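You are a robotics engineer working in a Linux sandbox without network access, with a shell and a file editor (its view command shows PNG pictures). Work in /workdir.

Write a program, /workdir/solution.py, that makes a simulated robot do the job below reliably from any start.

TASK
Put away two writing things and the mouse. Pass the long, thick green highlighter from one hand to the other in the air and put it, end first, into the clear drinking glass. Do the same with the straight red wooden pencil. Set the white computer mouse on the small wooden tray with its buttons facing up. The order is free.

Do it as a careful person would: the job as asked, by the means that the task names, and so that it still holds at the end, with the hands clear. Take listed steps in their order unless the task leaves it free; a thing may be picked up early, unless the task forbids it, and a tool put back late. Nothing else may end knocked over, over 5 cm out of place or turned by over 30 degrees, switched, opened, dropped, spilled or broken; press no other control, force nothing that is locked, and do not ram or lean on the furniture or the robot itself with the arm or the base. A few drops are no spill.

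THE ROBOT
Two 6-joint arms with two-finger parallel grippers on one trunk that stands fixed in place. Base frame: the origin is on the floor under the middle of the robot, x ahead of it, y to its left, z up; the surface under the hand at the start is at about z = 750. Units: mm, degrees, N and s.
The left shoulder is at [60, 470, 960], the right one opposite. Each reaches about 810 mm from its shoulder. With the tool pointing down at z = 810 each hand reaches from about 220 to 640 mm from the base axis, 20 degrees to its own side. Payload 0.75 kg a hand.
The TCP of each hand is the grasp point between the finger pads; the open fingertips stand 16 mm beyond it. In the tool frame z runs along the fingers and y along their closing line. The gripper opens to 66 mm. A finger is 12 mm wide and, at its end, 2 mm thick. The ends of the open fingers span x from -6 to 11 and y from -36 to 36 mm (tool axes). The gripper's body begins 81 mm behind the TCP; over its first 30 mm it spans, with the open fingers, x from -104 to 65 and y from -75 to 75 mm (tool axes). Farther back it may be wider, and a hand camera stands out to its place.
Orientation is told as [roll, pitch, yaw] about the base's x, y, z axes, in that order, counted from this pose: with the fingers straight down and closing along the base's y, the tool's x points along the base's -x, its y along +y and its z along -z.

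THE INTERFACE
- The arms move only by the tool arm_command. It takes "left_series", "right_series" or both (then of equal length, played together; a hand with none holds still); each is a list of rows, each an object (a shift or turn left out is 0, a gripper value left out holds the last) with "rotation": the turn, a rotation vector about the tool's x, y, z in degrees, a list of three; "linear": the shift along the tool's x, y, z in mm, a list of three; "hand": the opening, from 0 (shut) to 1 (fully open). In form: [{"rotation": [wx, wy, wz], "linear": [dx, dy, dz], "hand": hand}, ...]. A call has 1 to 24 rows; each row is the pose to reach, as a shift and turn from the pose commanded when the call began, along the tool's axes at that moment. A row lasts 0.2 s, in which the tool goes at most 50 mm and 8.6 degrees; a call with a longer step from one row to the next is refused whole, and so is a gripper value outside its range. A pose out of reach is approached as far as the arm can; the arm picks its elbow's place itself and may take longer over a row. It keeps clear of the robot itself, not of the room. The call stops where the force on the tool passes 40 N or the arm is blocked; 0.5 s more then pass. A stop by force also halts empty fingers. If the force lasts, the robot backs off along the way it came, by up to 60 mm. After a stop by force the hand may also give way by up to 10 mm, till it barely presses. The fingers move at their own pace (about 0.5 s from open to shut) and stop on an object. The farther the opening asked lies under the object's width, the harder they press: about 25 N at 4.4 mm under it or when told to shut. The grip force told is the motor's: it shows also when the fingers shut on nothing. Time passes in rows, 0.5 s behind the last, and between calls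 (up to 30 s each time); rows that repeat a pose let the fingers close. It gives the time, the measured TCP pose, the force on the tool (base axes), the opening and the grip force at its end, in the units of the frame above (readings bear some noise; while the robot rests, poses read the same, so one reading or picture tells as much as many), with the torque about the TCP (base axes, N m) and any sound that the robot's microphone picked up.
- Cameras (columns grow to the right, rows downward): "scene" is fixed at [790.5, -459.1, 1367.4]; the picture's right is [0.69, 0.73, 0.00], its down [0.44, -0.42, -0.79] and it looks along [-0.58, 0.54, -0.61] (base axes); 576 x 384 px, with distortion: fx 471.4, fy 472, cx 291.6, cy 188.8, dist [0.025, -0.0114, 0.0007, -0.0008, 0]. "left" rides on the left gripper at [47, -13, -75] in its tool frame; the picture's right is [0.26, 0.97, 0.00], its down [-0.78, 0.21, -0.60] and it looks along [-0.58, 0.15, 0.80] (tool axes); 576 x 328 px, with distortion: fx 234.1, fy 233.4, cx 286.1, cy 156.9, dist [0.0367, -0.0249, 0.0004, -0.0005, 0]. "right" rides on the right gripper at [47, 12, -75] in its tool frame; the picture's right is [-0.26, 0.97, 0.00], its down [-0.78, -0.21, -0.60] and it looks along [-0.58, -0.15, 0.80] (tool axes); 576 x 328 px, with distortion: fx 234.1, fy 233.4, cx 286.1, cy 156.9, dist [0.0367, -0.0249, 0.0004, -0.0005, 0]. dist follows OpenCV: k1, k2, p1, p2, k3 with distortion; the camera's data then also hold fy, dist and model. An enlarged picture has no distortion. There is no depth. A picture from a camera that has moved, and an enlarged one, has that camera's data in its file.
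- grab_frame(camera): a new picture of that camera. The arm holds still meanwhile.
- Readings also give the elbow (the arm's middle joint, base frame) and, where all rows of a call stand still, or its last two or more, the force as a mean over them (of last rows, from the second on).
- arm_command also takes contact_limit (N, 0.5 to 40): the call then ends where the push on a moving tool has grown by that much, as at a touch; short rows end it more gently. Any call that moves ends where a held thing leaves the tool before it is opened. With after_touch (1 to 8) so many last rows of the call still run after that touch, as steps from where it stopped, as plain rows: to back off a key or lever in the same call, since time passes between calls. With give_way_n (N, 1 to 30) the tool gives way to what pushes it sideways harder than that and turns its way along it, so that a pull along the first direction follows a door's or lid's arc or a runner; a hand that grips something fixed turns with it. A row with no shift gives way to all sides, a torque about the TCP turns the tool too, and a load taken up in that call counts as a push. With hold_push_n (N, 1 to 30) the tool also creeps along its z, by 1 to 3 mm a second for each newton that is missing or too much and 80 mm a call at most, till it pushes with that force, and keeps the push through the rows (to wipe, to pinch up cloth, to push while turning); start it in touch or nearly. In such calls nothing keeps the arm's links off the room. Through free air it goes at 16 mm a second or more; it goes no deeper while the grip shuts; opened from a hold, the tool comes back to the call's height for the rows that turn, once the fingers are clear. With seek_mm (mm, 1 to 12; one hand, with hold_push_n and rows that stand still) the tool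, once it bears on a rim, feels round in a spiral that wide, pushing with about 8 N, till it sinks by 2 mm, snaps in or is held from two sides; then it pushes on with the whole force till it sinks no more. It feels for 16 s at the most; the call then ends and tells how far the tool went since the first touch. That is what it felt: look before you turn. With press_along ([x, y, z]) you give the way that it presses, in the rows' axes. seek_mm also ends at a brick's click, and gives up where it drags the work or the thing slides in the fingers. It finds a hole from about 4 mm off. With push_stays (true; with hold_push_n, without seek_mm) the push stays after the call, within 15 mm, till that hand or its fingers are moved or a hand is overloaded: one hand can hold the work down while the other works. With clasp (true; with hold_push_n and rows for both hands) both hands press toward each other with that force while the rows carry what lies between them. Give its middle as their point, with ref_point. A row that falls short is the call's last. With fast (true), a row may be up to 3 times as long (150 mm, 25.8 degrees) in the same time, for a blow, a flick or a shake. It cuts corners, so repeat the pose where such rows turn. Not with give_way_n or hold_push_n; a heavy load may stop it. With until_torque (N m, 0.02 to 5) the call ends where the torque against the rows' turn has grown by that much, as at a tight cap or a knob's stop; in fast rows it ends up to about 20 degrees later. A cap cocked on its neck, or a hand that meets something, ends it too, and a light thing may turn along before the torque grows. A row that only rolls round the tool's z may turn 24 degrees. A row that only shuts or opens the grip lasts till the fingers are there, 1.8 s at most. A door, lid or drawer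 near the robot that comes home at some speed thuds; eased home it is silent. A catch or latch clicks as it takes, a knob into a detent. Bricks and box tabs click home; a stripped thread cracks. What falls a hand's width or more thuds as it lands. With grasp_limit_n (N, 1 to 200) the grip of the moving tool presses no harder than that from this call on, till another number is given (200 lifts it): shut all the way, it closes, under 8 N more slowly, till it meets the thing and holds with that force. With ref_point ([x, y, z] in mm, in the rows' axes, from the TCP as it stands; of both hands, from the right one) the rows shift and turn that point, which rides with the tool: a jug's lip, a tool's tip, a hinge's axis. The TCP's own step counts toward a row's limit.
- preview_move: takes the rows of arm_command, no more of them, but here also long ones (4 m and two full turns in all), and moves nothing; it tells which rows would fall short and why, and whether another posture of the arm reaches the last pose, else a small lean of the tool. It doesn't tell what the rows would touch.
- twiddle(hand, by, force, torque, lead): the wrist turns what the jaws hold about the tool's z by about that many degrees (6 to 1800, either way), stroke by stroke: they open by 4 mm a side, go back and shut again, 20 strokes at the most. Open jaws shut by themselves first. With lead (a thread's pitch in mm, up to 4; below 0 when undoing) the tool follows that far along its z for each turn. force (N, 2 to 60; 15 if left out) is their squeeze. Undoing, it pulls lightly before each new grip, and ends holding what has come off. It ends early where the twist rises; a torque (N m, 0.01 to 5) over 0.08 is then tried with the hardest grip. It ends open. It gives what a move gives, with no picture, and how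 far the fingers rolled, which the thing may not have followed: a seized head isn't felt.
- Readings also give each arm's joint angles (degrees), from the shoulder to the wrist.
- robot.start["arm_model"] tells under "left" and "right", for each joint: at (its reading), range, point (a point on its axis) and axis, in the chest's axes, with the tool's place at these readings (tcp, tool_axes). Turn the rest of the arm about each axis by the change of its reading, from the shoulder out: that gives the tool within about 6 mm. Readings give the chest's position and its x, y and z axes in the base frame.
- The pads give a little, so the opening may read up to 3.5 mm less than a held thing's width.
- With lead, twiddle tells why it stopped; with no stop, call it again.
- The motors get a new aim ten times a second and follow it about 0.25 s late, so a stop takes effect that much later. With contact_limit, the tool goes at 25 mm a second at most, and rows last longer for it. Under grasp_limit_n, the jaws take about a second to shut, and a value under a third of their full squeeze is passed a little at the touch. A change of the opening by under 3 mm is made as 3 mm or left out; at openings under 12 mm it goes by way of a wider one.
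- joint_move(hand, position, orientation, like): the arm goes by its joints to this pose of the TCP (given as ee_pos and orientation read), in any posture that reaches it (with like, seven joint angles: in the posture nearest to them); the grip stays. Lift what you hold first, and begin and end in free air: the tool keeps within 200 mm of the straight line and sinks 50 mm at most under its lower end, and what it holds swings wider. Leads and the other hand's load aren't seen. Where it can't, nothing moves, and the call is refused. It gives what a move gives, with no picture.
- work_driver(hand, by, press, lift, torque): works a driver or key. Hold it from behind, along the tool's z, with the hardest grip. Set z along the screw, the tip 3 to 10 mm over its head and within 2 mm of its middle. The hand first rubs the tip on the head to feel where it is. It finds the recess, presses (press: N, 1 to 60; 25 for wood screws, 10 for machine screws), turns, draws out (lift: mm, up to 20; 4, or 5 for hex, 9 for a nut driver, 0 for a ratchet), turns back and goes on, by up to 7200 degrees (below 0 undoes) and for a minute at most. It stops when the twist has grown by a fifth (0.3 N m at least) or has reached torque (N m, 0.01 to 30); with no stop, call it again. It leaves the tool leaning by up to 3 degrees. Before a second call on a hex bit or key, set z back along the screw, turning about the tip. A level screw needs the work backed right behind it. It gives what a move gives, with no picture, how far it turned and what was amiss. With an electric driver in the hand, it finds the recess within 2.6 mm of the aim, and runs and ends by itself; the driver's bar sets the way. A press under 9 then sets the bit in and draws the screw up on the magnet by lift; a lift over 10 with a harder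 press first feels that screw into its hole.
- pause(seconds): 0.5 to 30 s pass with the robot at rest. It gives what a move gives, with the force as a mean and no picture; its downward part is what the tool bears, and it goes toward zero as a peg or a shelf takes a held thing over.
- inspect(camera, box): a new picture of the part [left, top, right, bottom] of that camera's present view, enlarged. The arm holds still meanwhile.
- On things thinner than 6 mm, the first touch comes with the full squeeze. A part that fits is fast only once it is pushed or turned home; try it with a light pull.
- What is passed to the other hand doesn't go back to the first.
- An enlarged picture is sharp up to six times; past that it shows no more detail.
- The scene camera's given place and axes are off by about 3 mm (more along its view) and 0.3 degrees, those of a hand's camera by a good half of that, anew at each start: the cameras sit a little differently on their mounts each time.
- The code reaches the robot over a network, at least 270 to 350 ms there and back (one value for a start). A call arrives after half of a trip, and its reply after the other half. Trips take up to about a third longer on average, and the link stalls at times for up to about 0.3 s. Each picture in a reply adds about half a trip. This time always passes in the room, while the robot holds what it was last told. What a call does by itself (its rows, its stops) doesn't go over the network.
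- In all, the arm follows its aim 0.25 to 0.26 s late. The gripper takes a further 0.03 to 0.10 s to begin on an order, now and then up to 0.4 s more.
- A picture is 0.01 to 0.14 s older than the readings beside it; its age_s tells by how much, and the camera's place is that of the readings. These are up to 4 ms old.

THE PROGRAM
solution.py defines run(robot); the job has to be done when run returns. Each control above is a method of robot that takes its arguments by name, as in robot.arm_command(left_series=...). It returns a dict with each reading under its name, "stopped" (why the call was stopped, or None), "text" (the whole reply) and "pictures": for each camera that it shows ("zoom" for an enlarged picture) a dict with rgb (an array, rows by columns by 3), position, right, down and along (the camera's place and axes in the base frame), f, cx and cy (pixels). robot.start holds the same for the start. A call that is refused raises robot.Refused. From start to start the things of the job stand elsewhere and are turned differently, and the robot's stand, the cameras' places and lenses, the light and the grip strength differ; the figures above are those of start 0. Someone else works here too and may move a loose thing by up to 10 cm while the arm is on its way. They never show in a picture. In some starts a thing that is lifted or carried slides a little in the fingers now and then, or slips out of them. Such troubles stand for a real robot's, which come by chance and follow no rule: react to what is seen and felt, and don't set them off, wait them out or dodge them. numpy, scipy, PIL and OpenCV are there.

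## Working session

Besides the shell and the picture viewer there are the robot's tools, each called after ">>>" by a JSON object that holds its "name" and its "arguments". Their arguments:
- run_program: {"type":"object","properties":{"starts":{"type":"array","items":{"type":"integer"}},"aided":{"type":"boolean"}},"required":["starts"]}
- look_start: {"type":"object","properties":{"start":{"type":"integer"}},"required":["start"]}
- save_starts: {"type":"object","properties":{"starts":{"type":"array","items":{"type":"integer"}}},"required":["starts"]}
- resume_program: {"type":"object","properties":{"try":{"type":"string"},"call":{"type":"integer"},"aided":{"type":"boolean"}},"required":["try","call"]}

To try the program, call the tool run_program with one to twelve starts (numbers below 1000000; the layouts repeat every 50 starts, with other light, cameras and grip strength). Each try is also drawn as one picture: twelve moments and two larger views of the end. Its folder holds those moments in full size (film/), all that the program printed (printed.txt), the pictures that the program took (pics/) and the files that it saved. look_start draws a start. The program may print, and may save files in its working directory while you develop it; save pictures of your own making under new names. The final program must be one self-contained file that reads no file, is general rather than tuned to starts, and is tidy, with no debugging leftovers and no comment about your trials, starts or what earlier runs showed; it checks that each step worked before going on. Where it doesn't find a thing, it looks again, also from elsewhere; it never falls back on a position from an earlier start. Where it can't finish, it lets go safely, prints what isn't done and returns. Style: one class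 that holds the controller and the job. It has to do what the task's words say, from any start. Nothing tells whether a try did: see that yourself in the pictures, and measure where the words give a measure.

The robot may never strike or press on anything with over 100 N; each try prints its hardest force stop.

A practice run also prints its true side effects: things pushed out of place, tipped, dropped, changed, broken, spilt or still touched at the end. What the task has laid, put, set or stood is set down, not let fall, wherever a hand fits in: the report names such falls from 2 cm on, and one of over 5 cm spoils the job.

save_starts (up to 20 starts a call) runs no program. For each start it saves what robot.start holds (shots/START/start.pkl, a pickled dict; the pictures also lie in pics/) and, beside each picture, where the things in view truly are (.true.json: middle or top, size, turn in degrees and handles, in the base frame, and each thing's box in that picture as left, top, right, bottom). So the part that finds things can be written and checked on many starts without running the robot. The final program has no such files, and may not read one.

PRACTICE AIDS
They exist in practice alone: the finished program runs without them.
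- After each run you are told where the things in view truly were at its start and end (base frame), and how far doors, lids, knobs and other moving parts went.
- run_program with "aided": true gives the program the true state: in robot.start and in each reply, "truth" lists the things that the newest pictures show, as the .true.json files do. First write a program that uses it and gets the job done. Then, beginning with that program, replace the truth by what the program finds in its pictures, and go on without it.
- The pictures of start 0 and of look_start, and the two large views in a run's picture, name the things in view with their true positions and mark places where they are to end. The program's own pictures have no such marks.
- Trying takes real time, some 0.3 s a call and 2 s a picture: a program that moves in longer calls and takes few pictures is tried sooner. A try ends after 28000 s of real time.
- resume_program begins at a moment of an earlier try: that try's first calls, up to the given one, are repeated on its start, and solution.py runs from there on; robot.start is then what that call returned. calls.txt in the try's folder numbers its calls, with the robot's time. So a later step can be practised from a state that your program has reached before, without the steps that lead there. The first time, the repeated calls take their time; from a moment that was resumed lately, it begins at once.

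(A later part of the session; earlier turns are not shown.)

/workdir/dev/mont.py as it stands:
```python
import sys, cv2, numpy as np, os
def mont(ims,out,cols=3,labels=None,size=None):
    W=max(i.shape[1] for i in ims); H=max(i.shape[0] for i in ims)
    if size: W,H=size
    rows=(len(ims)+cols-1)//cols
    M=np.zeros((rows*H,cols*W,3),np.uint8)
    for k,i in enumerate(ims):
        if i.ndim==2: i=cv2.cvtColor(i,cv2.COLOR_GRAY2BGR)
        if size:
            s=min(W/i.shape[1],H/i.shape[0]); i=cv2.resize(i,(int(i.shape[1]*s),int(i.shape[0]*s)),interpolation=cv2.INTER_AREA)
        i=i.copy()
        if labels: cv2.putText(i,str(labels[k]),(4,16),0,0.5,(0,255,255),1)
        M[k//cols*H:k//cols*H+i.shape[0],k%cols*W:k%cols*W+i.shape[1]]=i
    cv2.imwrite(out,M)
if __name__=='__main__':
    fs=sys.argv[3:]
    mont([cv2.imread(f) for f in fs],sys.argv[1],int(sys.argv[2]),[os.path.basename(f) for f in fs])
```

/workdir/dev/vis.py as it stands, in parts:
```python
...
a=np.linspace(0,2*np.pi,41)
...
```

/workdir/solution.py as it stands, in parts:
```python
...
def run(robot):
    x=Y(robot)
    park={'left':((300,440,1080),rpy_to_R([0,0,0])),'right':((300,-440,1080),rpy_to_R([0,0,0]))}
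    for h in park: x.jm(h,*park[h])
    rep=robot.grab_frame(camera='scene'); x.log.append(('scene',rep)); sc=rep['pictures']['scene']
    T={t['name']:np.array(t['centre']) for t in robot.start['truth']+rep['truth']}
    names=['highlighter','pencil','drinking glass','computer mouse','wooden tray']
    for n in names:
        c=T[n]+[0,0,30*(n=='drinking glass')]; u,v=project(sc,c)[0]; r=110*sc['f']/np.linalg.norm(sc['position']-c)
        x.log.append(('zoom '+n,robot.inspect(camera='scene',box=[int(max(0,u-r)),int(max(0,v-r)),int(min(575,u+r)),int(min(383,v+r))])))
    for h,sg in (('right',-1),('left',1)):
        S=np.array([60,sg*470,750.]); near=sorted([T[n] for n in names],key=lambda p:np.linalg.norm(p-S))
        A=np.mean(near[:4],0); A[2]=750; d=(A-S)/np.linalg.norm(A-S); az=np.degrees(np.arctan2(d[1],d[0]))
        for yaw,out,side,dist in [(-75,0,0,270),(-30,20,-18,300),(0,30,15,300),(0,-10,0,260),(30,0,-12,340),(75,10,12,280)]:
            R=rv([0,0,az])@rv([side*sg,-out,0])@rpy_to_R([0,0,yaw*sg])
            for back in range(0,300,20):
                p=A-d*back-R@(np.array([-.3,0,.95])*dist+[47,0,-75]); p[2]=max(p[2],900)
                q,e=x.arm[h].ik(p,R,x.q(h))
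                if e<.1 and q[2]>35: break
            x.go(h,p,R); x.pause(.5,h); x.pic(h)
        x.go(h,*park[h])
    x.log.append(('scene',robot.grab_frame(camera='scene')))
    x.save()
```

View /workdir/dev/a.png

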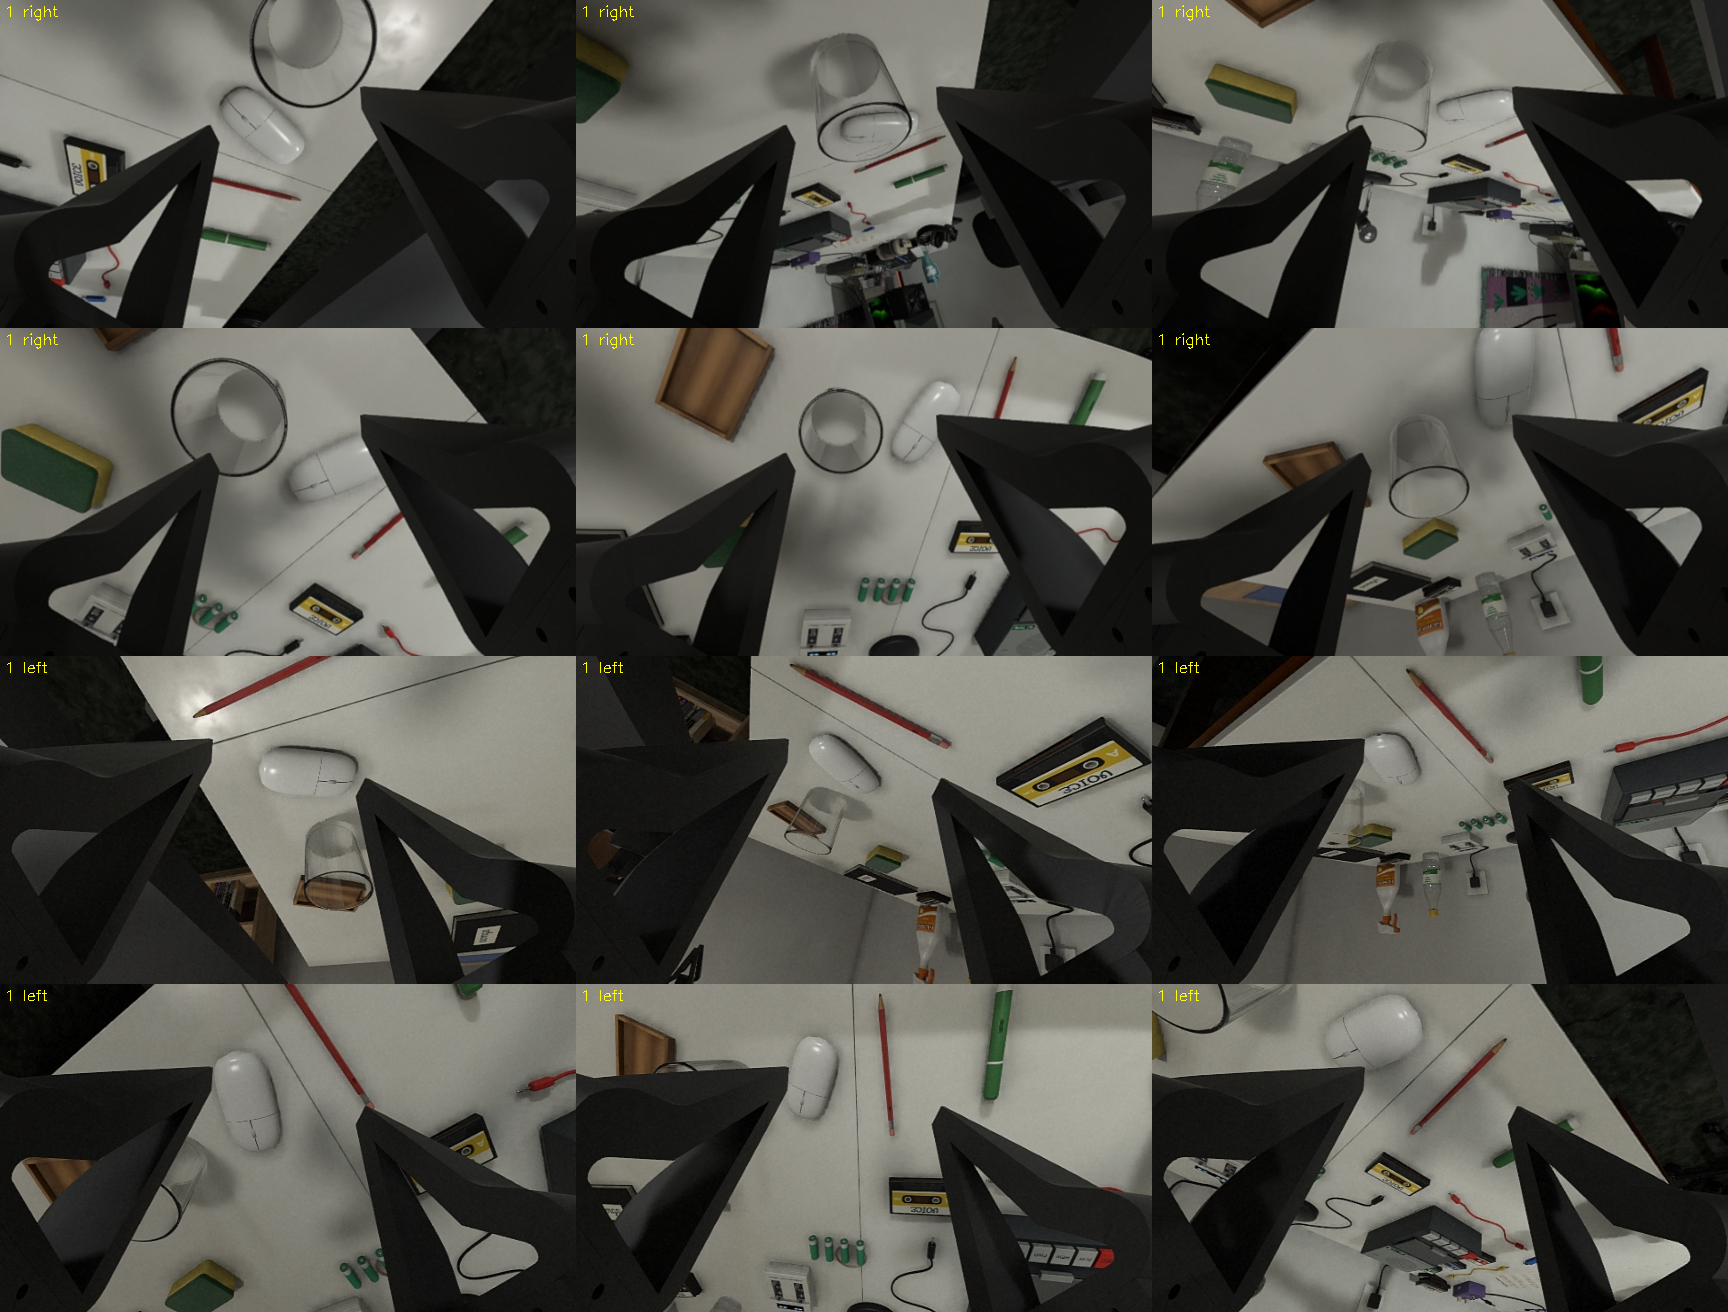

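```bash
cd /workdir; python3 - <<'E'
import sys; sys.path.insert(0,'dev')
from vis import *
ims=[];lab=[]
L=pickle.load(open(f'runs/006_start0/log.pkl','rb'))
for i,(t,r) in enumerate(L):
    if i and r.get('pictures'):
        for k,p in r['pictures'].items():
            if k=='zoom': ims.append(p['rgb'][:,:,::-1]);lab.append(f'{i} {t} {k} f={p["f"]:.0f}')
mont(ims,'dev/a.png',3,lab)
print(lab)
E
```

```text
['6 pic zoom f=720', '11 pic zoom f=727', '19 pic zoom f=772', '23 pic zoom f=822', '27 pic zoom f=722', '31 pic zoom f=702', '36 pic zoom f=734', '42 pic zoom f=609']
```

View /workdir/dev/a.png

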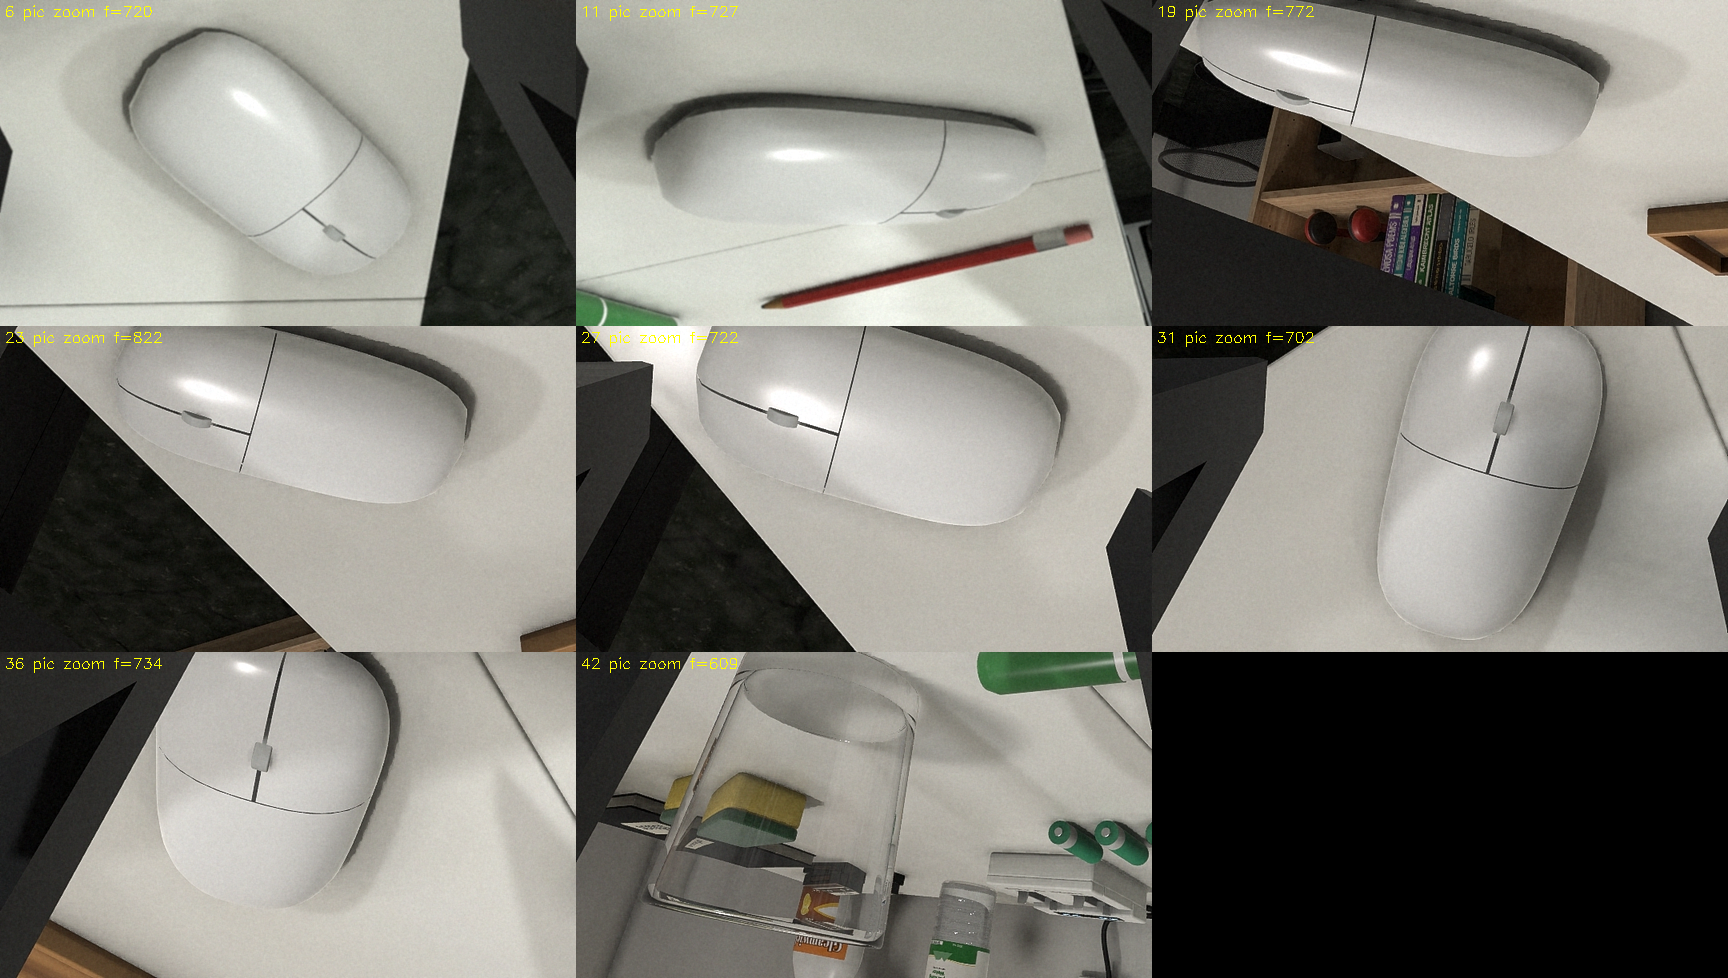

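```bash
cd /workdir; python3 - <<'E'
import sys; sys.path.insert(0,'dev')
from vis import *
ims=[];lab=[]
for s in (1,2,3,5,6,7):
    L=pickle.load(open(f'runs/007_start{s}/log.pkl','rb'))
    P=[(t,r) for t,r in L if t=='pic' or t=='zoom computer mouse']
    for j in (0,4,10):
        t,r=P[j]
        for k,p in r['pictures'].items():
            im=cv2.GaussianBlur(p['rgb'].astype(np.float32),(0,0),1.3)
            b=np.log((im[...,2]+8)/(im[...,:2].mean(2)+8)); g=im.mean(2)
            b-=np.median(b[g>np.percentile(g,70)])
            ims.append(np.clip(128+b*2000,0,255).astype(np.uint8)); lab.append(f'{s} {k}')
mont(ims,'dev/a.png',3,lab,size=(576,330))
print({k:v for k,v in p.items() if k!='rgb'}); print({k:v for k,v in P[0][1]['pictures']['zoom'].items() if k!='rgb'}); print({k:v for k,v in L[0][1]['pictures']['scene'].items() if k!='rgb'})
print(L[0][1]['arm_model']['right'])
E
```

```text
{'position': array([ 399.1,  114.8, 1000.9]), 'right': array([0.5 , 0.86, 0.05]), 'down': array([ 0.76, -0.47,  0.44]), 'along': array([ 0.41, -0.18, -0.9 ]), 'f': 234.1, 'cx': 286.1, 'cy': 156.9, 'fy': 233.4, 'dist': array([ 0.04, -0.02,  0.  , -0.  ,  0.  ]), 'model': 'radial', 'age_s': 0.027}
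{'position': array([ 828.7,  859.6, 1556.9]), 'right': array([-0.87,  0.5 ,  0.  ]), 'down': array([ 0.29,  0.5 , -0.82]), 'along': array([-0.41, -0.71, -0.57]), 'f': 2267.0, 'cx': 482.8, 'cy': 73.2, 'age_s': 0.075}
{'position': array([ 828.7,  859.6, 1556.9]), 'right': array([-0.87,  0.5 ,  0.  ]), 'down': array([ 0.29,  0.5 , -0.82]), 'along': array([-0.41, -0.71, -0.57]), 'f': 518.2, 'cx': 291.6, 'cy': 188.8, 'fy': 518.8, 'dist': array([ 0.03, -0.01,  0.  , -0.  ,  0.  ]), 'model': 'radial', 'age_s': 0.096}
{'at': [60.36, 16.1, 0.0, 63.92, 0.1, 100.55, 60.26], 'range': [[-175.0, 175.0], [-104.0, 70.0], [0.0, 0.0], [2.0, 178.0], [-175.0, 175.0], [-105.0, 126.0], [-175.0, 175.0]], 'point': [[60.0, -470.0, -48.1], [60.0, -470.0, 0.0], [60.0, -470.0, 0.0], [129.4, -348.0, 271.7], [226.8, -176.8, 306.4], [275.5, -91.2, 323.7], [274.9, -92.0, 219.0]], 'axis': [[0.0, 0.0, 1.0], [-0.8692, 0.4945, 0.0], [0.0, 0.0, 0.0], [-0.8692, 0.4945, 0.0], [0.487, 0.856, 0.1734], [-0.8693, 0.4942, 0.0017], [-0.0063, -0.0078, -1.0]], 'slides': [False, False, False, False, False, False, False], 'tcp': [274.3, -92.7, 124.0], 'tool_axes': [[-1.0, -0.0013, 0.0055], [-0.0013, 1.0, -0.0078], [-0.0055, -0.0078, -1.0]]}
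```

View /workdir/dev/a.png

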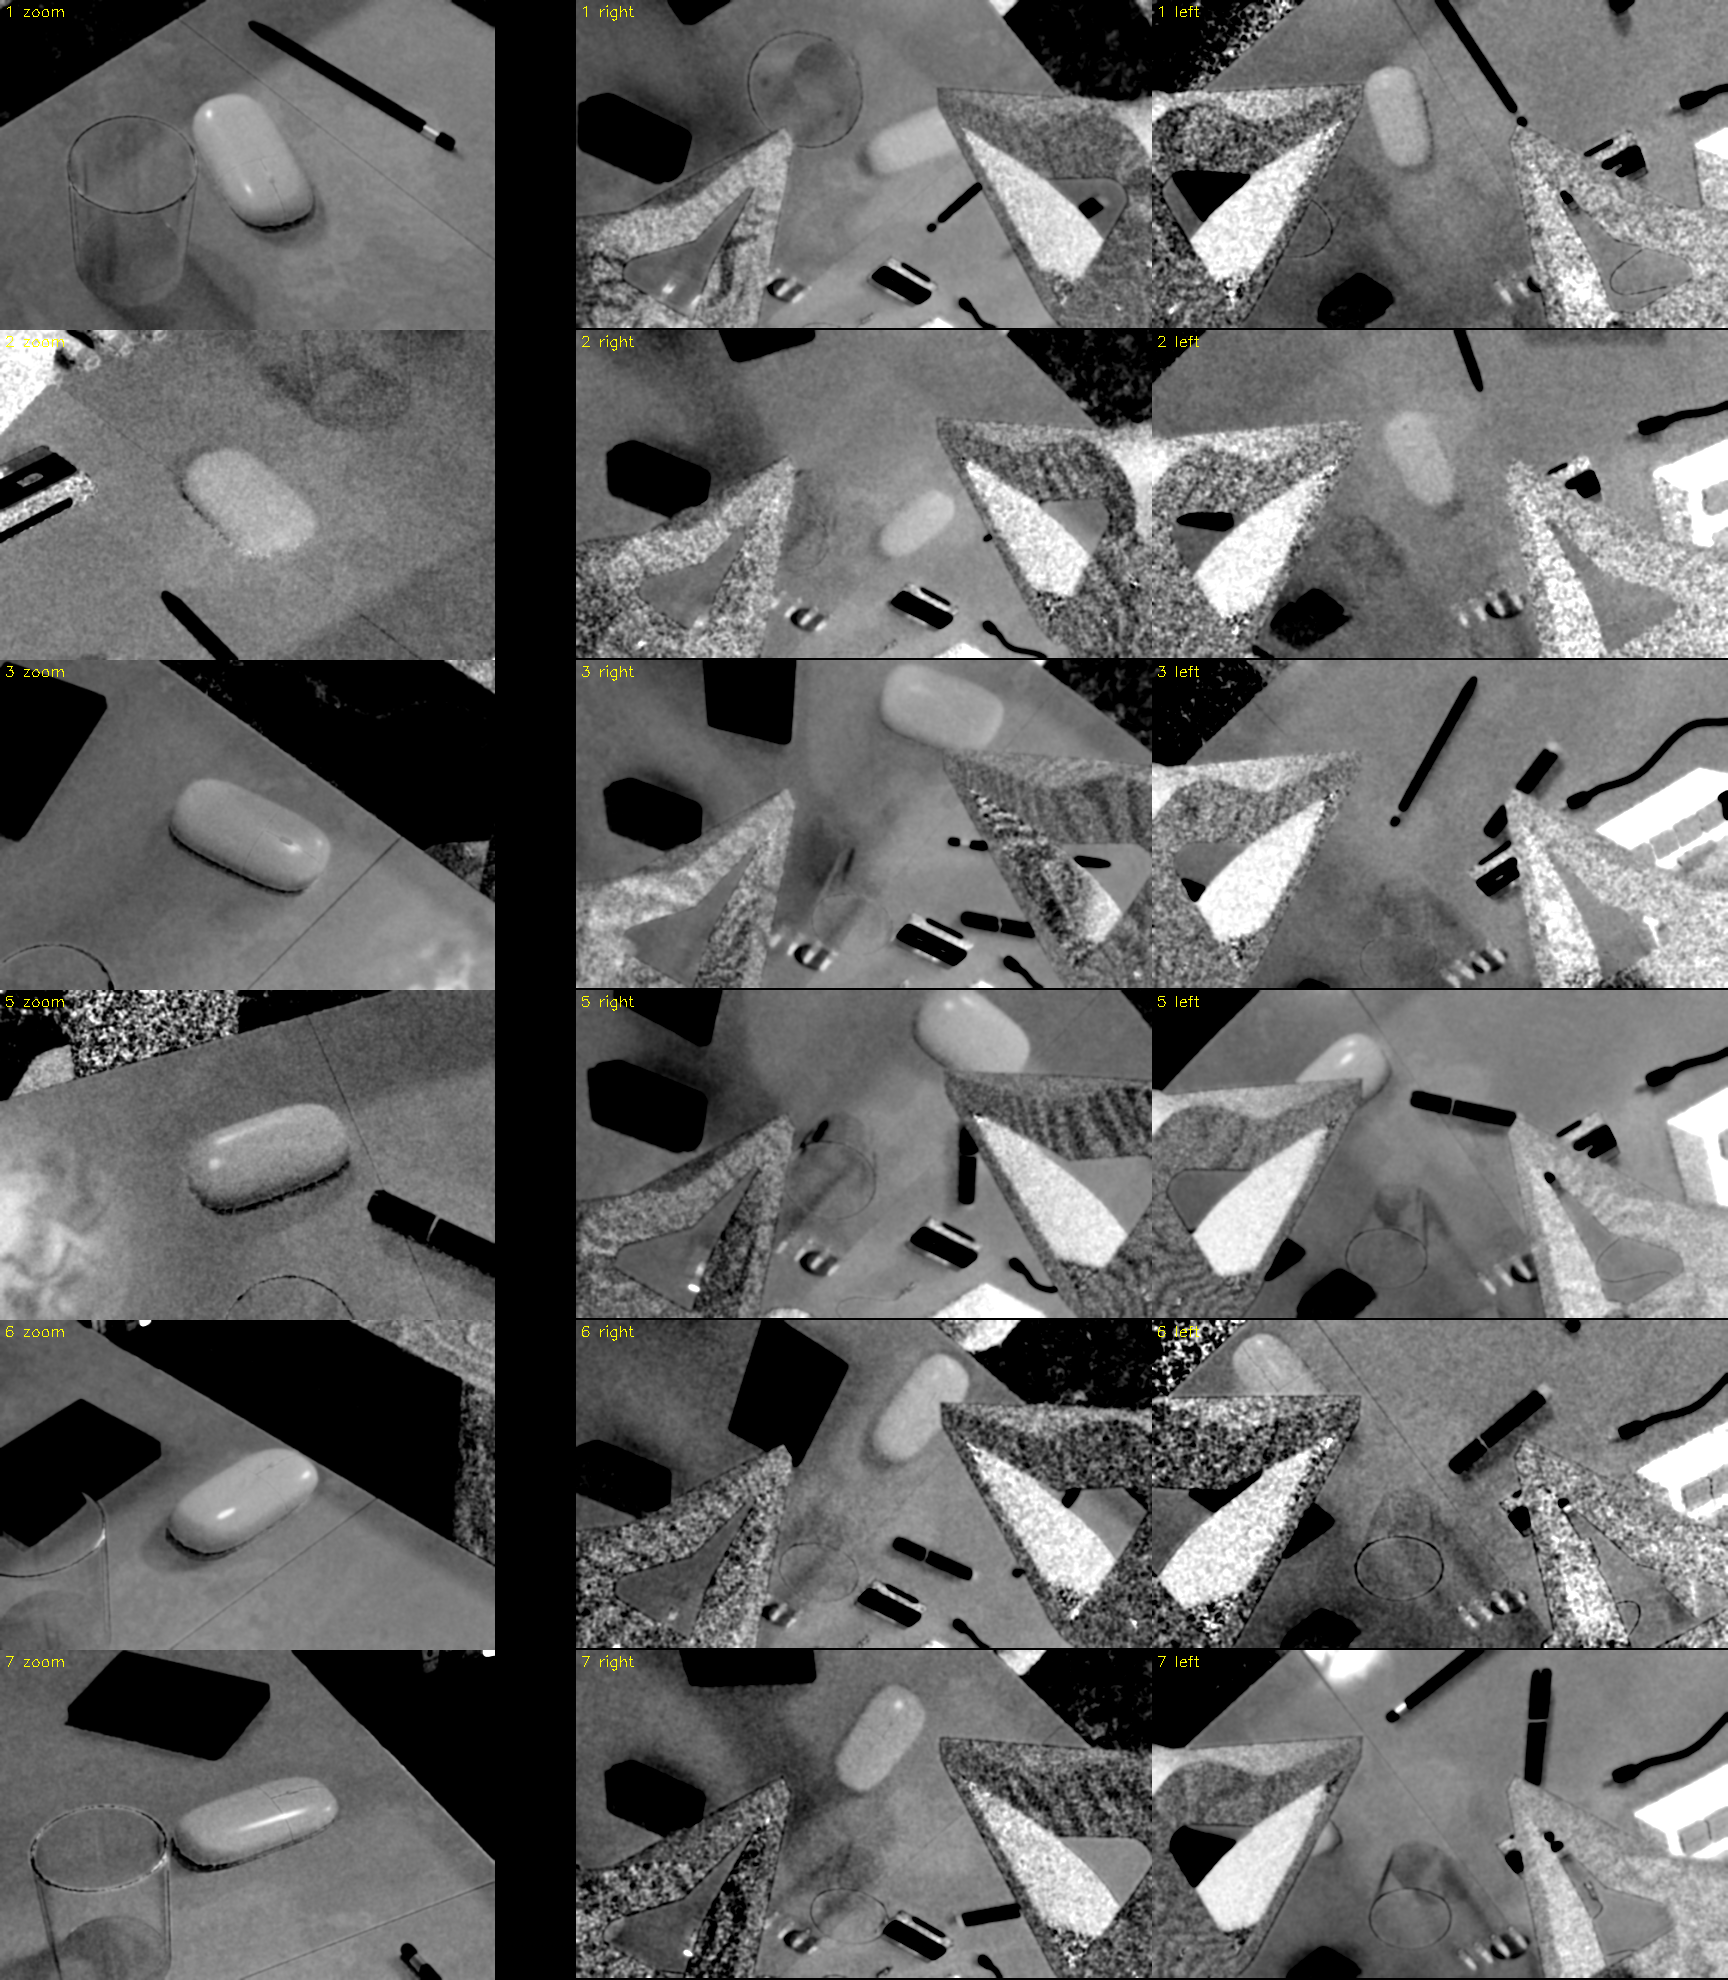

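```bash
mkdir -p /workdir/src; cd /workdir; cp solution.py dev/collect007.py; cat > src/a_geometry.py <<'E'
"""Puts the mouse on the tray, and passes the highlighter and the pencil into the glass.

One Gaussian belief holds what is not known exactly: the offsets of the joints and the cameras,
and where the things lie on the table or sit in the fingers. Each picture refines it by fitting
the things' edges. Poses are 4 x 4 frames; lengths are in mm and angles in degrees.
"""
import itertools
from types import SimpleNamespace as Record

import cv2
import numpy as np
from numpy.linalg import inv, norm
from scipy.ndimage import gaussian_filter1d
from scipy.spatial import ConvexHull
from scipy.spatial.transform import Rotation

HANDS = ("left", "right")
JOINTS = [0, 1, 3, 4, 5, 6]  # the real joints among the seven readings
TABLE = 750.0
FULL_OPENING = 66.0
FINGERTIP = 16.0  # how far the fingers reach beyond the TCP
DOWN = np.diag([-1.0, 1.0, -1.0])  # the tool's axes at roll = pitch = yaw = 0


# ---------------------------------------------------------------- geometry

def turn(*vector):
    return cv2.Rodrigues(np.radians(np.array(vector, float)))[0]


def frame(origin=(0, 0, 0), axes=np.eye(3)):
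    pose = np.eye(4)
    pose[:3, :3], pose[:3, 3] = axes, origin
    return pose


def nudge(six):
    """The frame of a shift and a rotation vector."""
    return frame(six[:3], turn(*six[3:]))


def between(start, end):
    """The shift and rotation vector, in the start's axes, that lead to the end."""
    step = inv(start) @ end
    return np.r_[step[:3, 3], Rotation.from_matrix(step[:3, :3]).as_rotvec(degrees=True)]


def place(pose, points):
    return np.asarray(points, float) @ pose[:3, :3].T + pose[:3, 3]


def heading(vector):
    return np.degrees(np.arctan2(vector[1], vector[0]))


def block(xs, ys, zs):
    return np.array(list(itertools.product(xs, ys, zs)), float)


def ring(x, radius, count=24):
    """A closed circle round the x axis."""
    angle = np.linspace(0, 2 * np.pi, count + 1)
    return np.c_[np.full(count + 1, x), radius * np.cos(angle), radius * np.sin(angle)]


def solid(corners):
    hull = ConvexHull(corners)
    return Record(corners=hull.points[hull.vertices], planes=np.unique(hull.equations.round(4), axis=0))


def outside(body, points):
    """How far, at least, each point lies outside a convex solid."""
    return (points @ body.planes[:, :3].T + body.planes[:, 3]).max(-1)


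def screened(body, eye, points, margin):
    """Whether the grown solid stands between the eye and each point."""
    height = body.planes[:, :3] @ eye + body.planes[:, 3] - margin
    rate = (points - eye) @ body.planes[:, :3].T + 1e-9
    crossing = -height / rate
    return np.where(rate < 0, crossing, 0).max(1).clip(0) < np.where(rate > 0, crossing, 1).min(1).clip(None, 1)


E
cat > src/b_shapes.py <<'E'
# ---------------------------------------------------------------- shapes

def outline(shade, points, span=(-np.inf, np.inf)):
    """The silhouette of a convex part that is strong in a shade, as far as it lies in a span of x."""
    return Record(kind="outline", shade=shade, points=points, span=span)


def border(shade, points, core=None):
    """A fixed curve with the shade on one side. It shows where it faces away from its core."""
    return Record(kind="border", shade=shade, points=np.array(points, float), core=core)


def line(width, points, core=None):
    """A thin dark line."""
    return Record(kind="line", shade="dark", points=np.array(points, float), core=core, width=width)


def band(shade, x, radius, side):
    """The end of a pen's coloured stretch, which goes on to the given side."""
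    return border(shade, ring(x, radius)[::side], (x, 0, 0))


MOUSE_SHAPE = [56, 29, 2.7, 2.3, 4.5, 16.5, 0.0, 0.0]


def mouse_shell(around, up, m=MOUSE_SHAPE):
    """Points of the mouse's dome, by the angles round it and up from its skirt; x points to the buttons."""
    def bulge(value, power):
        return np.sign(value) * np.abs(value) ** (2 / power)
    around, up = (np.radians(a).ravel() for a in np.meshgrid(around, up))
    x, y = (bulge(f(around), m[2]) * bulge(np.cos(up), m[3]) for f in (np.cos, np.sin))
    return np.c_[m[0] * x, m[1] * y * (1 + m[7] * x), m[4] + m[5] * bulge(np.sin(up), m[3]) * (1 + m[6] * x)]


MOUSE_SHELL = mouse_shell(np.arange(0, 360, 10), np.arange(0, 90, 12))
MARKER_BARREL = np.vstack([ring(-53, 8), ring(56, 8.4), ring(59.5, 7.4), ring(61, 5)])
GLASS_RIM = ring(91.5, 39, 48)[:, [1, 2, 0]]
TRAY_BOX = block((-60, 60), (-40, 40), (0, 12))

# lift: height of the thing's origin when it lies on the table; patch: shade, height, length and width to search for
THINGS = {
    "highlighter": Record(
        lift=8.5, length=122, radius=8.5, patch=("green", 8.5, 114, 17),
        cloud=np.vstack([ring(x, 8.5, 6) for x in np.linspace(-61, 61, 13)]),
        edges=[outline("green", MARKER_BARREL, (-50, 55)), outline("green", MARKER_BARREL, (58, 62)),
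               band("green", -53, 8, 1), band("green", 13.5, 8.4, -1), band("green", 16.5, 8.4, 1)]),
    "pencil": Record(
        lift=4, length=174, radius=4, patch=("red", 4, 133, 8),
        cloud=np.vstack([ring(x, 4, 4) for x in np.linspace(-87, 87, 22)]),
        edges=[outline("red", np.vstack([ring(-63.5, 3.8), ring(69, 3.8)]), (-61, 67)),
               outline("red", np.vstack([ring(-86, 3.6), ring(-77, 3.6)])),
               band("red", -63.5, 3.8, 1), band("red", 69, 3.8, -1)]),
    "mouse": Record(
        lift=0, patch=("blue", 10, 108, 56), cloud=MOUSE_SHELL[::2],
        edges=[outline("blue", MOUSE_SHELL, (-60, -35)), outline("blue", MOUSE_SHELL, (-35, 35)),
               outline("blue", MOUSE_SHELL, (35, 60))]),
    "tray": Record(
        lift=0, patch=("brown", 8, 120, 80), cloud=block(np.linspace(-60, 60, 13), np.linspace(-40, 40, 9), [12]),
        edges=[outline("brown", TRAY_BOX, span) for span in ((-61, -59), (-59, 59), (59, 61))]),
    "glass": Record(
        lift=0, patch=("thread", 91.5, 78, 78), cloud=np.vstack([ring(z, 40)[:, [1, 2, 0]] for z in (30, 50, 70, 92)]),
        edges=[line(2.5, GLASS_RIM[start:start + 17]) for start in (0, 16, 32)]),
}

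FINGER_SECTIONS = ((16, -4, 9, 0, 2), (-20, -14, 22, 3, 17), (-55, -25, 33, 6, 27), (-76, -25, 33, 6, 27))
FINGER = np.vstack([block(s[1:3], s[3:5], s[:1]) for s in FINGER_SECTIONS])  # y counts from the pad
FINGERS = {side: solid(FINGER * [1, side, 1]) for side in (1, -1)}
FINGER_EDGE = np.array([[-14, 4, -20], [-3.5, 0, 16], [7.5, 0, 16], [8, 2, 16], [20, 17, -20]], float)
PALM = [solid(corners) for corners in (
    block((-35, 35), (-75, 75), (-103, -78)),      # rail
    block((-104, -30), (-28, 28), (-145, -92)),    # box on the back
    block((35, 70), (-30, 30), (-100, -70)),       # camera
    block((-38, 38), (-45, 45), (-240, -103)))]    # wrist


E
cat > src/c_pictures.py <<'E'
# ---------------------------------------------------------------- pictures

def develop(picture):
    """Takes the distortion out of a picture and splits it into the shades that the things stand out in."""
    focal = np.array([picture["f"], picture.get("fy", picture["f"])])
    centre = np.array([picture["cx"], picture["cy"]])
    rgb = np.asarray(picture["rgb"], np.float32)
    if picture.get("dist") is not None:
        lens = np.array([[focal[0], 0, centre[0]], [0, focal[1], centre[1]], [0, 0, 1]])
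        grid = cv2.initUndistortRectifyMap(lens, np.array(picture["dist"]), None, lens, rgb.shape[1::-1], cv2.CV_32FC1)
        rgb = cv2.remap(rgb, *grid, cv2.INTER_CUBIC, borderMode=cv2.BORDER_REPLICATE).clip(0)
    rgb = cv2.GaussianBlur(rgb, (0, 0), 0.7)
    grey = rgb.mean(2)
    rgb /= np.median(rgb[grey >= np.percentile(grey, 70)], 0) + 1
    red, green, blue = rgb.transpose(2, 0, 1)
    grey = rgb.mean(2)
    dark = -np.log(grey + 0.08)
    shades = {
        "green": 3 * (green - np.maximum(red, blue)) / (green + red + 0.3),
        "red": 2 * (red - green) / (red + green + 0.3),
        "brown": 3 * (red - blue) / (red + blue + 0.3),
        "blue": cv2.GaussianBlur(30 * (blue - (red + green) / 2) / (grey + 0.5), (0, 0), 1).clip(-1, 1.5),
        "dark": dark,
        "grey": -grey,
        "thread": 6 * cv2.morphologyEx(dark, cv2.MORPH_TOPHAT, np.ones((7, 7), np.uint8)),
    }
    axes = Rotation.from_matrix(np.c_[picture["right"], picture["down"], picture["along"]]).as_matrix()
    return Record(shades=shades, focal=focal, centre=centre, size=np.array(grey.shape[::-1]),
                  pose=frame(picture["position"], axes))


def pixels(view, points):
    """Where points that are given in the camera's axes show."""
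    return points[..., :2] / np.maximum(points[..., 2:], 5) * view.focal + view.centre


def sample(image, where):
    where = where.astype(np.float32)
    return cv2.remap(image, where[..., 0], where[..., 1], cv2.INTER_LINEAR, borderMode=cv2.BORDER_REPLICATE)


def trace(view, pose, edge):
    """Points along an edge of a thing at this pose before the camera, and the edge's normals in the picture."""
    points = edge.points
    flat = pixels(view, place(pose, points))
    if edge.kind == "outline":
        order = cv2.convexHull(flat.astype(np.float32), returnPoints=False)[:, 0]
        points, flat = points[np.r_[order, order[0]]], flat[np.r_[order, order[0]]]
    steps = np.diff(flat, axis=0)
    lengths = norm(steps, axis=1) + 1e-9
    ends = np.r_[0, np.cumsum(lengths)]
    marks = np.arange(0.5, ends[-1], max(1.0, ends[-1] / 1500))
    piece = np.searchsorted(ends, marks) - 1
    points = points[piece] + np.diff(points, axis=0)[piece] * ((marks - ends[piece]) / lengths[piece])[:, None]
    normals = steps[piece, ::-1] * [1, -1] / lengths[piece, None]
    seen = place(pose, points)
    shows = (seen[:, 2] > 25) & (np.abs(pixels(view, seen) - view.size / 2) < view.size / 2 - 5).all(1)
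    if edge.kind == "outline":
        shows &= (points[:, 0] > edge.span[0]) & (points[:, 0] < edge.span[1])
    elif edge.core is not None:
        facing = seen - place(pose, edge.core)
        shows &= (facing * seen).sum(1) < -0.35 * norm(facing, axis=1) * norm(seen, axis=1)
    keep = np.flatnonzero(shows)
    keep = keep[::max(1, round(np.sqrt(len(keep)) / 5))]
    return points[keep], normals[keep]


def edge_evidence(view, edge, where, normals, reach, blur, scale):
    """From 0 to 1: how much the picture looks like the edge, each half pixel along the normals."""
    offsets = np.arange(-2 * (reach + 12), 2 * (reach + 12) + 1) / 2
    rays = where[:, None] + offsets[:, None] * normals[:, None]
    sideways = normals[:, None, ::-1] * [-1, 1]
    profile = sum(sample(view.shades[edge.shade], rays + s * sideways) for s in (-1.2, 0, 1.2)) / 3
    if edge.kind == "line":
        profile = gaussian_filter1d(profile, blur + 0.3 * edge.width * scale)
        flank = int(min(3 + 2 * blur + 1.4 * edge.width * scale, 20))
        strength = 4 * (profile - np.maximum(np.roll(profile, flank, 1), np.roll(profile, -flank, 1))) * (1 + blur) / 1.5
    else:
        strength = -gaussian_filter1d(profile, 2 * blur, order=1) * (2 * blur + 2) * 3.75
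    strength = strength[:, 24:-24].clip(0)
    return strength / (strength + 0.5)


def best_shift(slopes, weights, evidence, start, reach, rng):
    """Searches the whitened state for the step that lays the most edge points on evidence."""
    _, gains, ways = np.linalg.svd(slopes * np.sqrt(weights / weights.sum())[:, None], full_matrices=False)
    count = max(1, np.count_nonzero(gains > 0.05))
    ways, spread = ways[:count], 1 / np.sqrt(1 + (4 * gains[:count] / reach) ** 2)
    effect, known, rows = ways @ slopes.T, ways @ start, np.arange(len(slopes))

    def best(steps):
        column = np.rint(2 * (steps @ effect + reach)).astype(int).clip(0, evidence.shape[1] - 1)
        return steps[np.argmax(evidence[rows, column] @ weights - 0.5 * ((known + steps) ** 2).sum(1))]

    step = np.zeros(count)
    for size in (1.3, 1, 0.5, 0.25):
        step = best(step + np.vstack([np.zeros(count), rng.normal(size=(800, count)) * spread * size]))
    for way in list(np.diag(spread)) * 2:
        step = best(step + np.linspace(-3, 3, 49)[:, None] * way)
    return step @ ways


def patches(view, camera, thing):
    """The places on the table, the likeliest first, where the picture has a patch like the thing."""
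    shade, height, length, width = thing.patch
    cell = 2.0
    xs, ys = np.arange(140, 740, cell), np.arange(-560, 560, cell)
    seen = place(inv(camera), block(xs, ys, [TABLE + height])).reshape(len(xs), len(ys), 3)
    where = pixels(view, seen)
    inside = (seen[..., 2] > 25) & (np.abs(where - view.size / 2) < view.size / 2).all(2)
    plan = sample(view.shades[shade], where)
    if shade == "blue":
        plan = (plan - cv2.medianBlur(cv2.resize(plan, None, fx=0.05, fy=0.05), 5).repeat(20, 0).repeat(20, 1))
        plan = 2 * plan * (sample(view.shades["grey"], where) < -0.5)
    plan = (plan * 1.5).clip(0, 1) * inside
    across = np.arange(-length // 2 - 14, length // 2 + 15, cell)
    grid = np.stack(np.meshgrid(across - across.mean(), across - across.mean(), indexing="ij"), -1)
    yaws = [0] if length == width else np.arange(0, 180, 4 if width < 20 else 10)
    scores = []
    for yaw in yaws:
        along, aside = np.abs(grid @ turn(0, 0, yaw)[:2, :2]).transpose(2, 0, 1)
        if length == width:
            distance = np.abs(np.hypot(along, aside) - length / 2) - 1.5
        else:
            corner = width / 2 if shade == "blue" else 0
            along, aside = along - length / 2 + corner, aside - width / 2 + corner
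            distance = np.hypot(along.clip(0), aside.clip(0)) - corner
        core, halo = distance <= 0, (distance > 5) & (distance < 13)
        scores.append(cv2.filter2D(plan, -1, (core / core.sum() - 1.5 * halo / halo.sum()).astype(np.float32)))
    score, which = np.max(scores, 0), np.argmax(scores, 0)
    found = []
    while len(found) < 3 and score.max() > 0.12:
        i, j = np.unravel_index(score.argmax(), score.shape)
        found.append(frame((xs[i], ys[j], TABLE + thing.lift), turn(0, 0, yaws[which[i, j]])))
        score[max(i - 15, 0):i + 16, max(j - 15, 0):j + 16] = 0
    return found


E
cat > dev/p1.py <<'E'
import sys,json,pickle,time; sys.path.insert(0,'/workdir/dev')
src=''.join(open(f'/workdir/src/{n}.py').read() for n in('a_geometry','b_shapes','c_pictures')); exec(src)
NAME={'highlighter':'highlighter','pencil':'pencil','drinking glass':'glass','computer mouse':'mouse','wooden tray':'tray'}
for s in range(30):
    st=pickle.load(open(f'shots/{s}/start.pkl','rb')); T={NAME[t['name']]:t for t in json.load(open(f'shots/{s}/pics/000_scene.true.json'))['things'] if t['name'] in NAME}
    t0=time.time(); v=develop(st['pictures']['scene']); out=[]
    for n,t in T.items():
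        F=patches(v,v.pose,THINGS[n]); d=[norm(f[:2,3]-t['centre'][:2]) for f in F]
        k=int(np.argmin(d)) if d else -1
        ye=(heading(F[k][:3,0])-t['yaw']-(90 if n=='mouse' else 0)+90)%180-90 if d and n!='glass' else 0
        out.append('%s #%d/%d %3.0f %3.0f%s'%(n[:4],k,len(F),d[k] if d else -1,ye,' !!' if not d or d[k]>12 or k>0 else '   '))
    print(s,' | '.join(sorted(out)),'%.1f'%(time.time()-t0))
E
python3 dev/p1.py
```

```text
0 glas #0/3   8   0    | high #0/3   9  -1    | mous #0/3  15  -4 !! | penc #0/3  10   1    | tray #0/3   7  -4    0.9
1 glas #0/3   9   0    | high #0/3  13   0 !! | mous #0/3  18  -8 !! | penc #0/3  19   2 !! | tray #0/3   7   5    0.8
2 glas #1/3   7   0 !! | high #0/3   7  -2    | mous #1/3 376 -35 !! | penc #0/3  13   0 !! | tray #0/3   1   1    0.8
3 glas #0/3   3   0    | high #0/3   4  -1    | mous #0/3   5  -2    | penc #0/3   4   2    | tray #0/3   3   2    0.8
4 glas #0/3   1   0    | high #0/3   5   1    | mous #0/3   9   2    | penc #0/3   5   2    | tray #0/3   1   2    0.8
5 glas #0/3  10   0    | high #0/3   9   1    | mous #0/3  22  -3 !! | penc #1/3  18   0 !! | tray #0/3   9  -4    0.8
6 glas #0/3   5   0    | high #0/3  11  -3    | mous #0/3   1  -9    | penc #0/3   4   0    | tray #0/3   4  -4    0.8
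7 glas #0/3   4   0    | high #0/3   6   1    | mous #0/3  12   9    | penc #0/3   6   1    | tray #0/3   1   2    0.8
8 glas #0/3   1   0    | high #0/3   0  -1    | mous #0/3   6   7    | penc #0/3   8   3    | tray #0/3   1   4    0.8
9 glas #0/3   5   0    | high #0/3  13   0 !! | mous #1/3 291  69 !! | penc #0/3  12   1 !! | tray #0/3   4   4    0.8
10 glas #0/3   1   0    | high #0/3   9  -1    | mous #0/3  15  12 !! | penc #0/3  12   1    | tray #0/3   2  -1    0.8
11 glas #0/3   5   0    | high #0/3   4  -1    | mous #0/3   6  10    | penc #0/3   9  -1    | tray #0/3   5  -3    0.8
12 glas #0/3   8   0    | high #0/3   2  -1    | mous #0/3   7   6    | penc #0/3   7   0    | tray #0/3   9   3    0.8
13 glas #0/3   4   0    | high #0/3   1  -0    | mous #0/3   9  -3    | penc #0/3   6  -2    | tray #0/3   4  -2    0.8
14 glas #0/3   7   0    | high #0/3  11   1    | mous #2/3 267  38 !! | penc #0/3   3   0    | tray #0/3   8   2    0.8
15 glas #0/3   3   0    | high #0/3   7   0    | mous #0/3   3   5    | penc #0/3   6  -1    | tray #0/3   4   4    0.8
16 glas #0/3   4   0    | high #0/3   5   1    | mous #0/3   2   2    | penc #0/3   6   1    | tray #0/3   4   0    0.8
17 glas #0/3   5   0    | high #0/3  10   1    | mous #0/3  14  -1 !! | penc #0/3  11   0    | tray #0/3   4   5    0.8
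18 glas #1/3   9   0 !! | high #0/3   7  -2    | mous #2/3 159  13 !! | penc #0/3  18   1 !! | tray #0/3   6   1    0.8
19 glas #0/3   3   0    | high #0/3   4  -2    | mous #0/3  13  13 !! | penc #0/3   8   0    | tray #0/3   3   2    0.8
20 glas #0/3   2   0    | high #0/3   8  -1    | mous #0/3  11 -10    | penc #0/3   5   0    | tray #0/3   4   0    0.8
21 glas #0/3   5   0    | high #0/3   1   0    | mous #0/3  10  -3    | penc #0/3  13   1 !! | tray #0/3   6   2    0.8
22 glas #0/3   3   0    | high #0/3   2   1    | mous #0/3  14   6 !! | penc #0/3   9   0    | tray #0/3   1   1    0.8
23 glas #0/3   4   0    | high #0/3  12   3 !! | mous #1/3  17 -15 !! | penc #0/3   8   2    | tray #0/3   5   3    0.8
24 glas #0/3   1   0    | high #0/3   2  -1    | mous #0/3   4   1    | penc #0/3   6  -1    | tray #0/3   1  -2    0.8
25 glas #0/3   3   0    | high #0/3   7   1    | mous #1/3  15  -5 !! | penc #0/3  13   2 !! | tray #0/3   4   1    0.8
26 glas #0/3   5   0    | high #0/3   1  -2    | mous #0/3 142 -75 !! | penc #0/3   3  -1    | tray #0/3   5   3    0.8
27 glas #0/3   4   0    | high #0/3   9  -1    | mous #0/3   5  -3    | penc #0/3   9   0    | tray #0/3   8   1    0.8
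28 glas #0/3   3   0    | high #0/3   5   0    | mous #0/3 103  38 !! | penc #0/3   6   0    | tray #0/3   2   1    0.8
29 glas #0/3   3   0    | high #0/3   3  -1    | mous #0/3   8  -3    | penc #0/3   9  -2    | tray #0/3   3   3    0.8
```

```bash
cd /workdir; cat > dev/p2.py <<'E'
import sys,json,pickle,time; sys.path.insert(0,'/workdir/dev')
src=''.join(open(f'/workdir/src/{n}.py').read() for n in('a_geometry','b_shapes','c_pictures')); exec(src)
from mont import mont
ims=[];lab=[]
for s in (2,9,14,18,26,28,5,23):
    st=pickle.load(open(f'shots/{s}/start.pkl','rb')); v=develop(st['pictures']['scene'])
    xs, ys = np.arange(140, 740, 2.), np.arange(-460, 460, 2.)
    w=pixels(v,place(inv(v.pose), block(xs, ys, [760])).reshape(len(xs), len(ys), 3))
    ims+=[sample(st['pictures']['scene']['rgb'],w)[:,:,::-1],(sample(v.shades['blue'],w)*100+100).clip(0,255).astype(np.uint8)];lab+=[s,s]
mont(ims,'dev/a.png',4,lab)
E
python3 dev/p2.py
```

```text
(no output)
```

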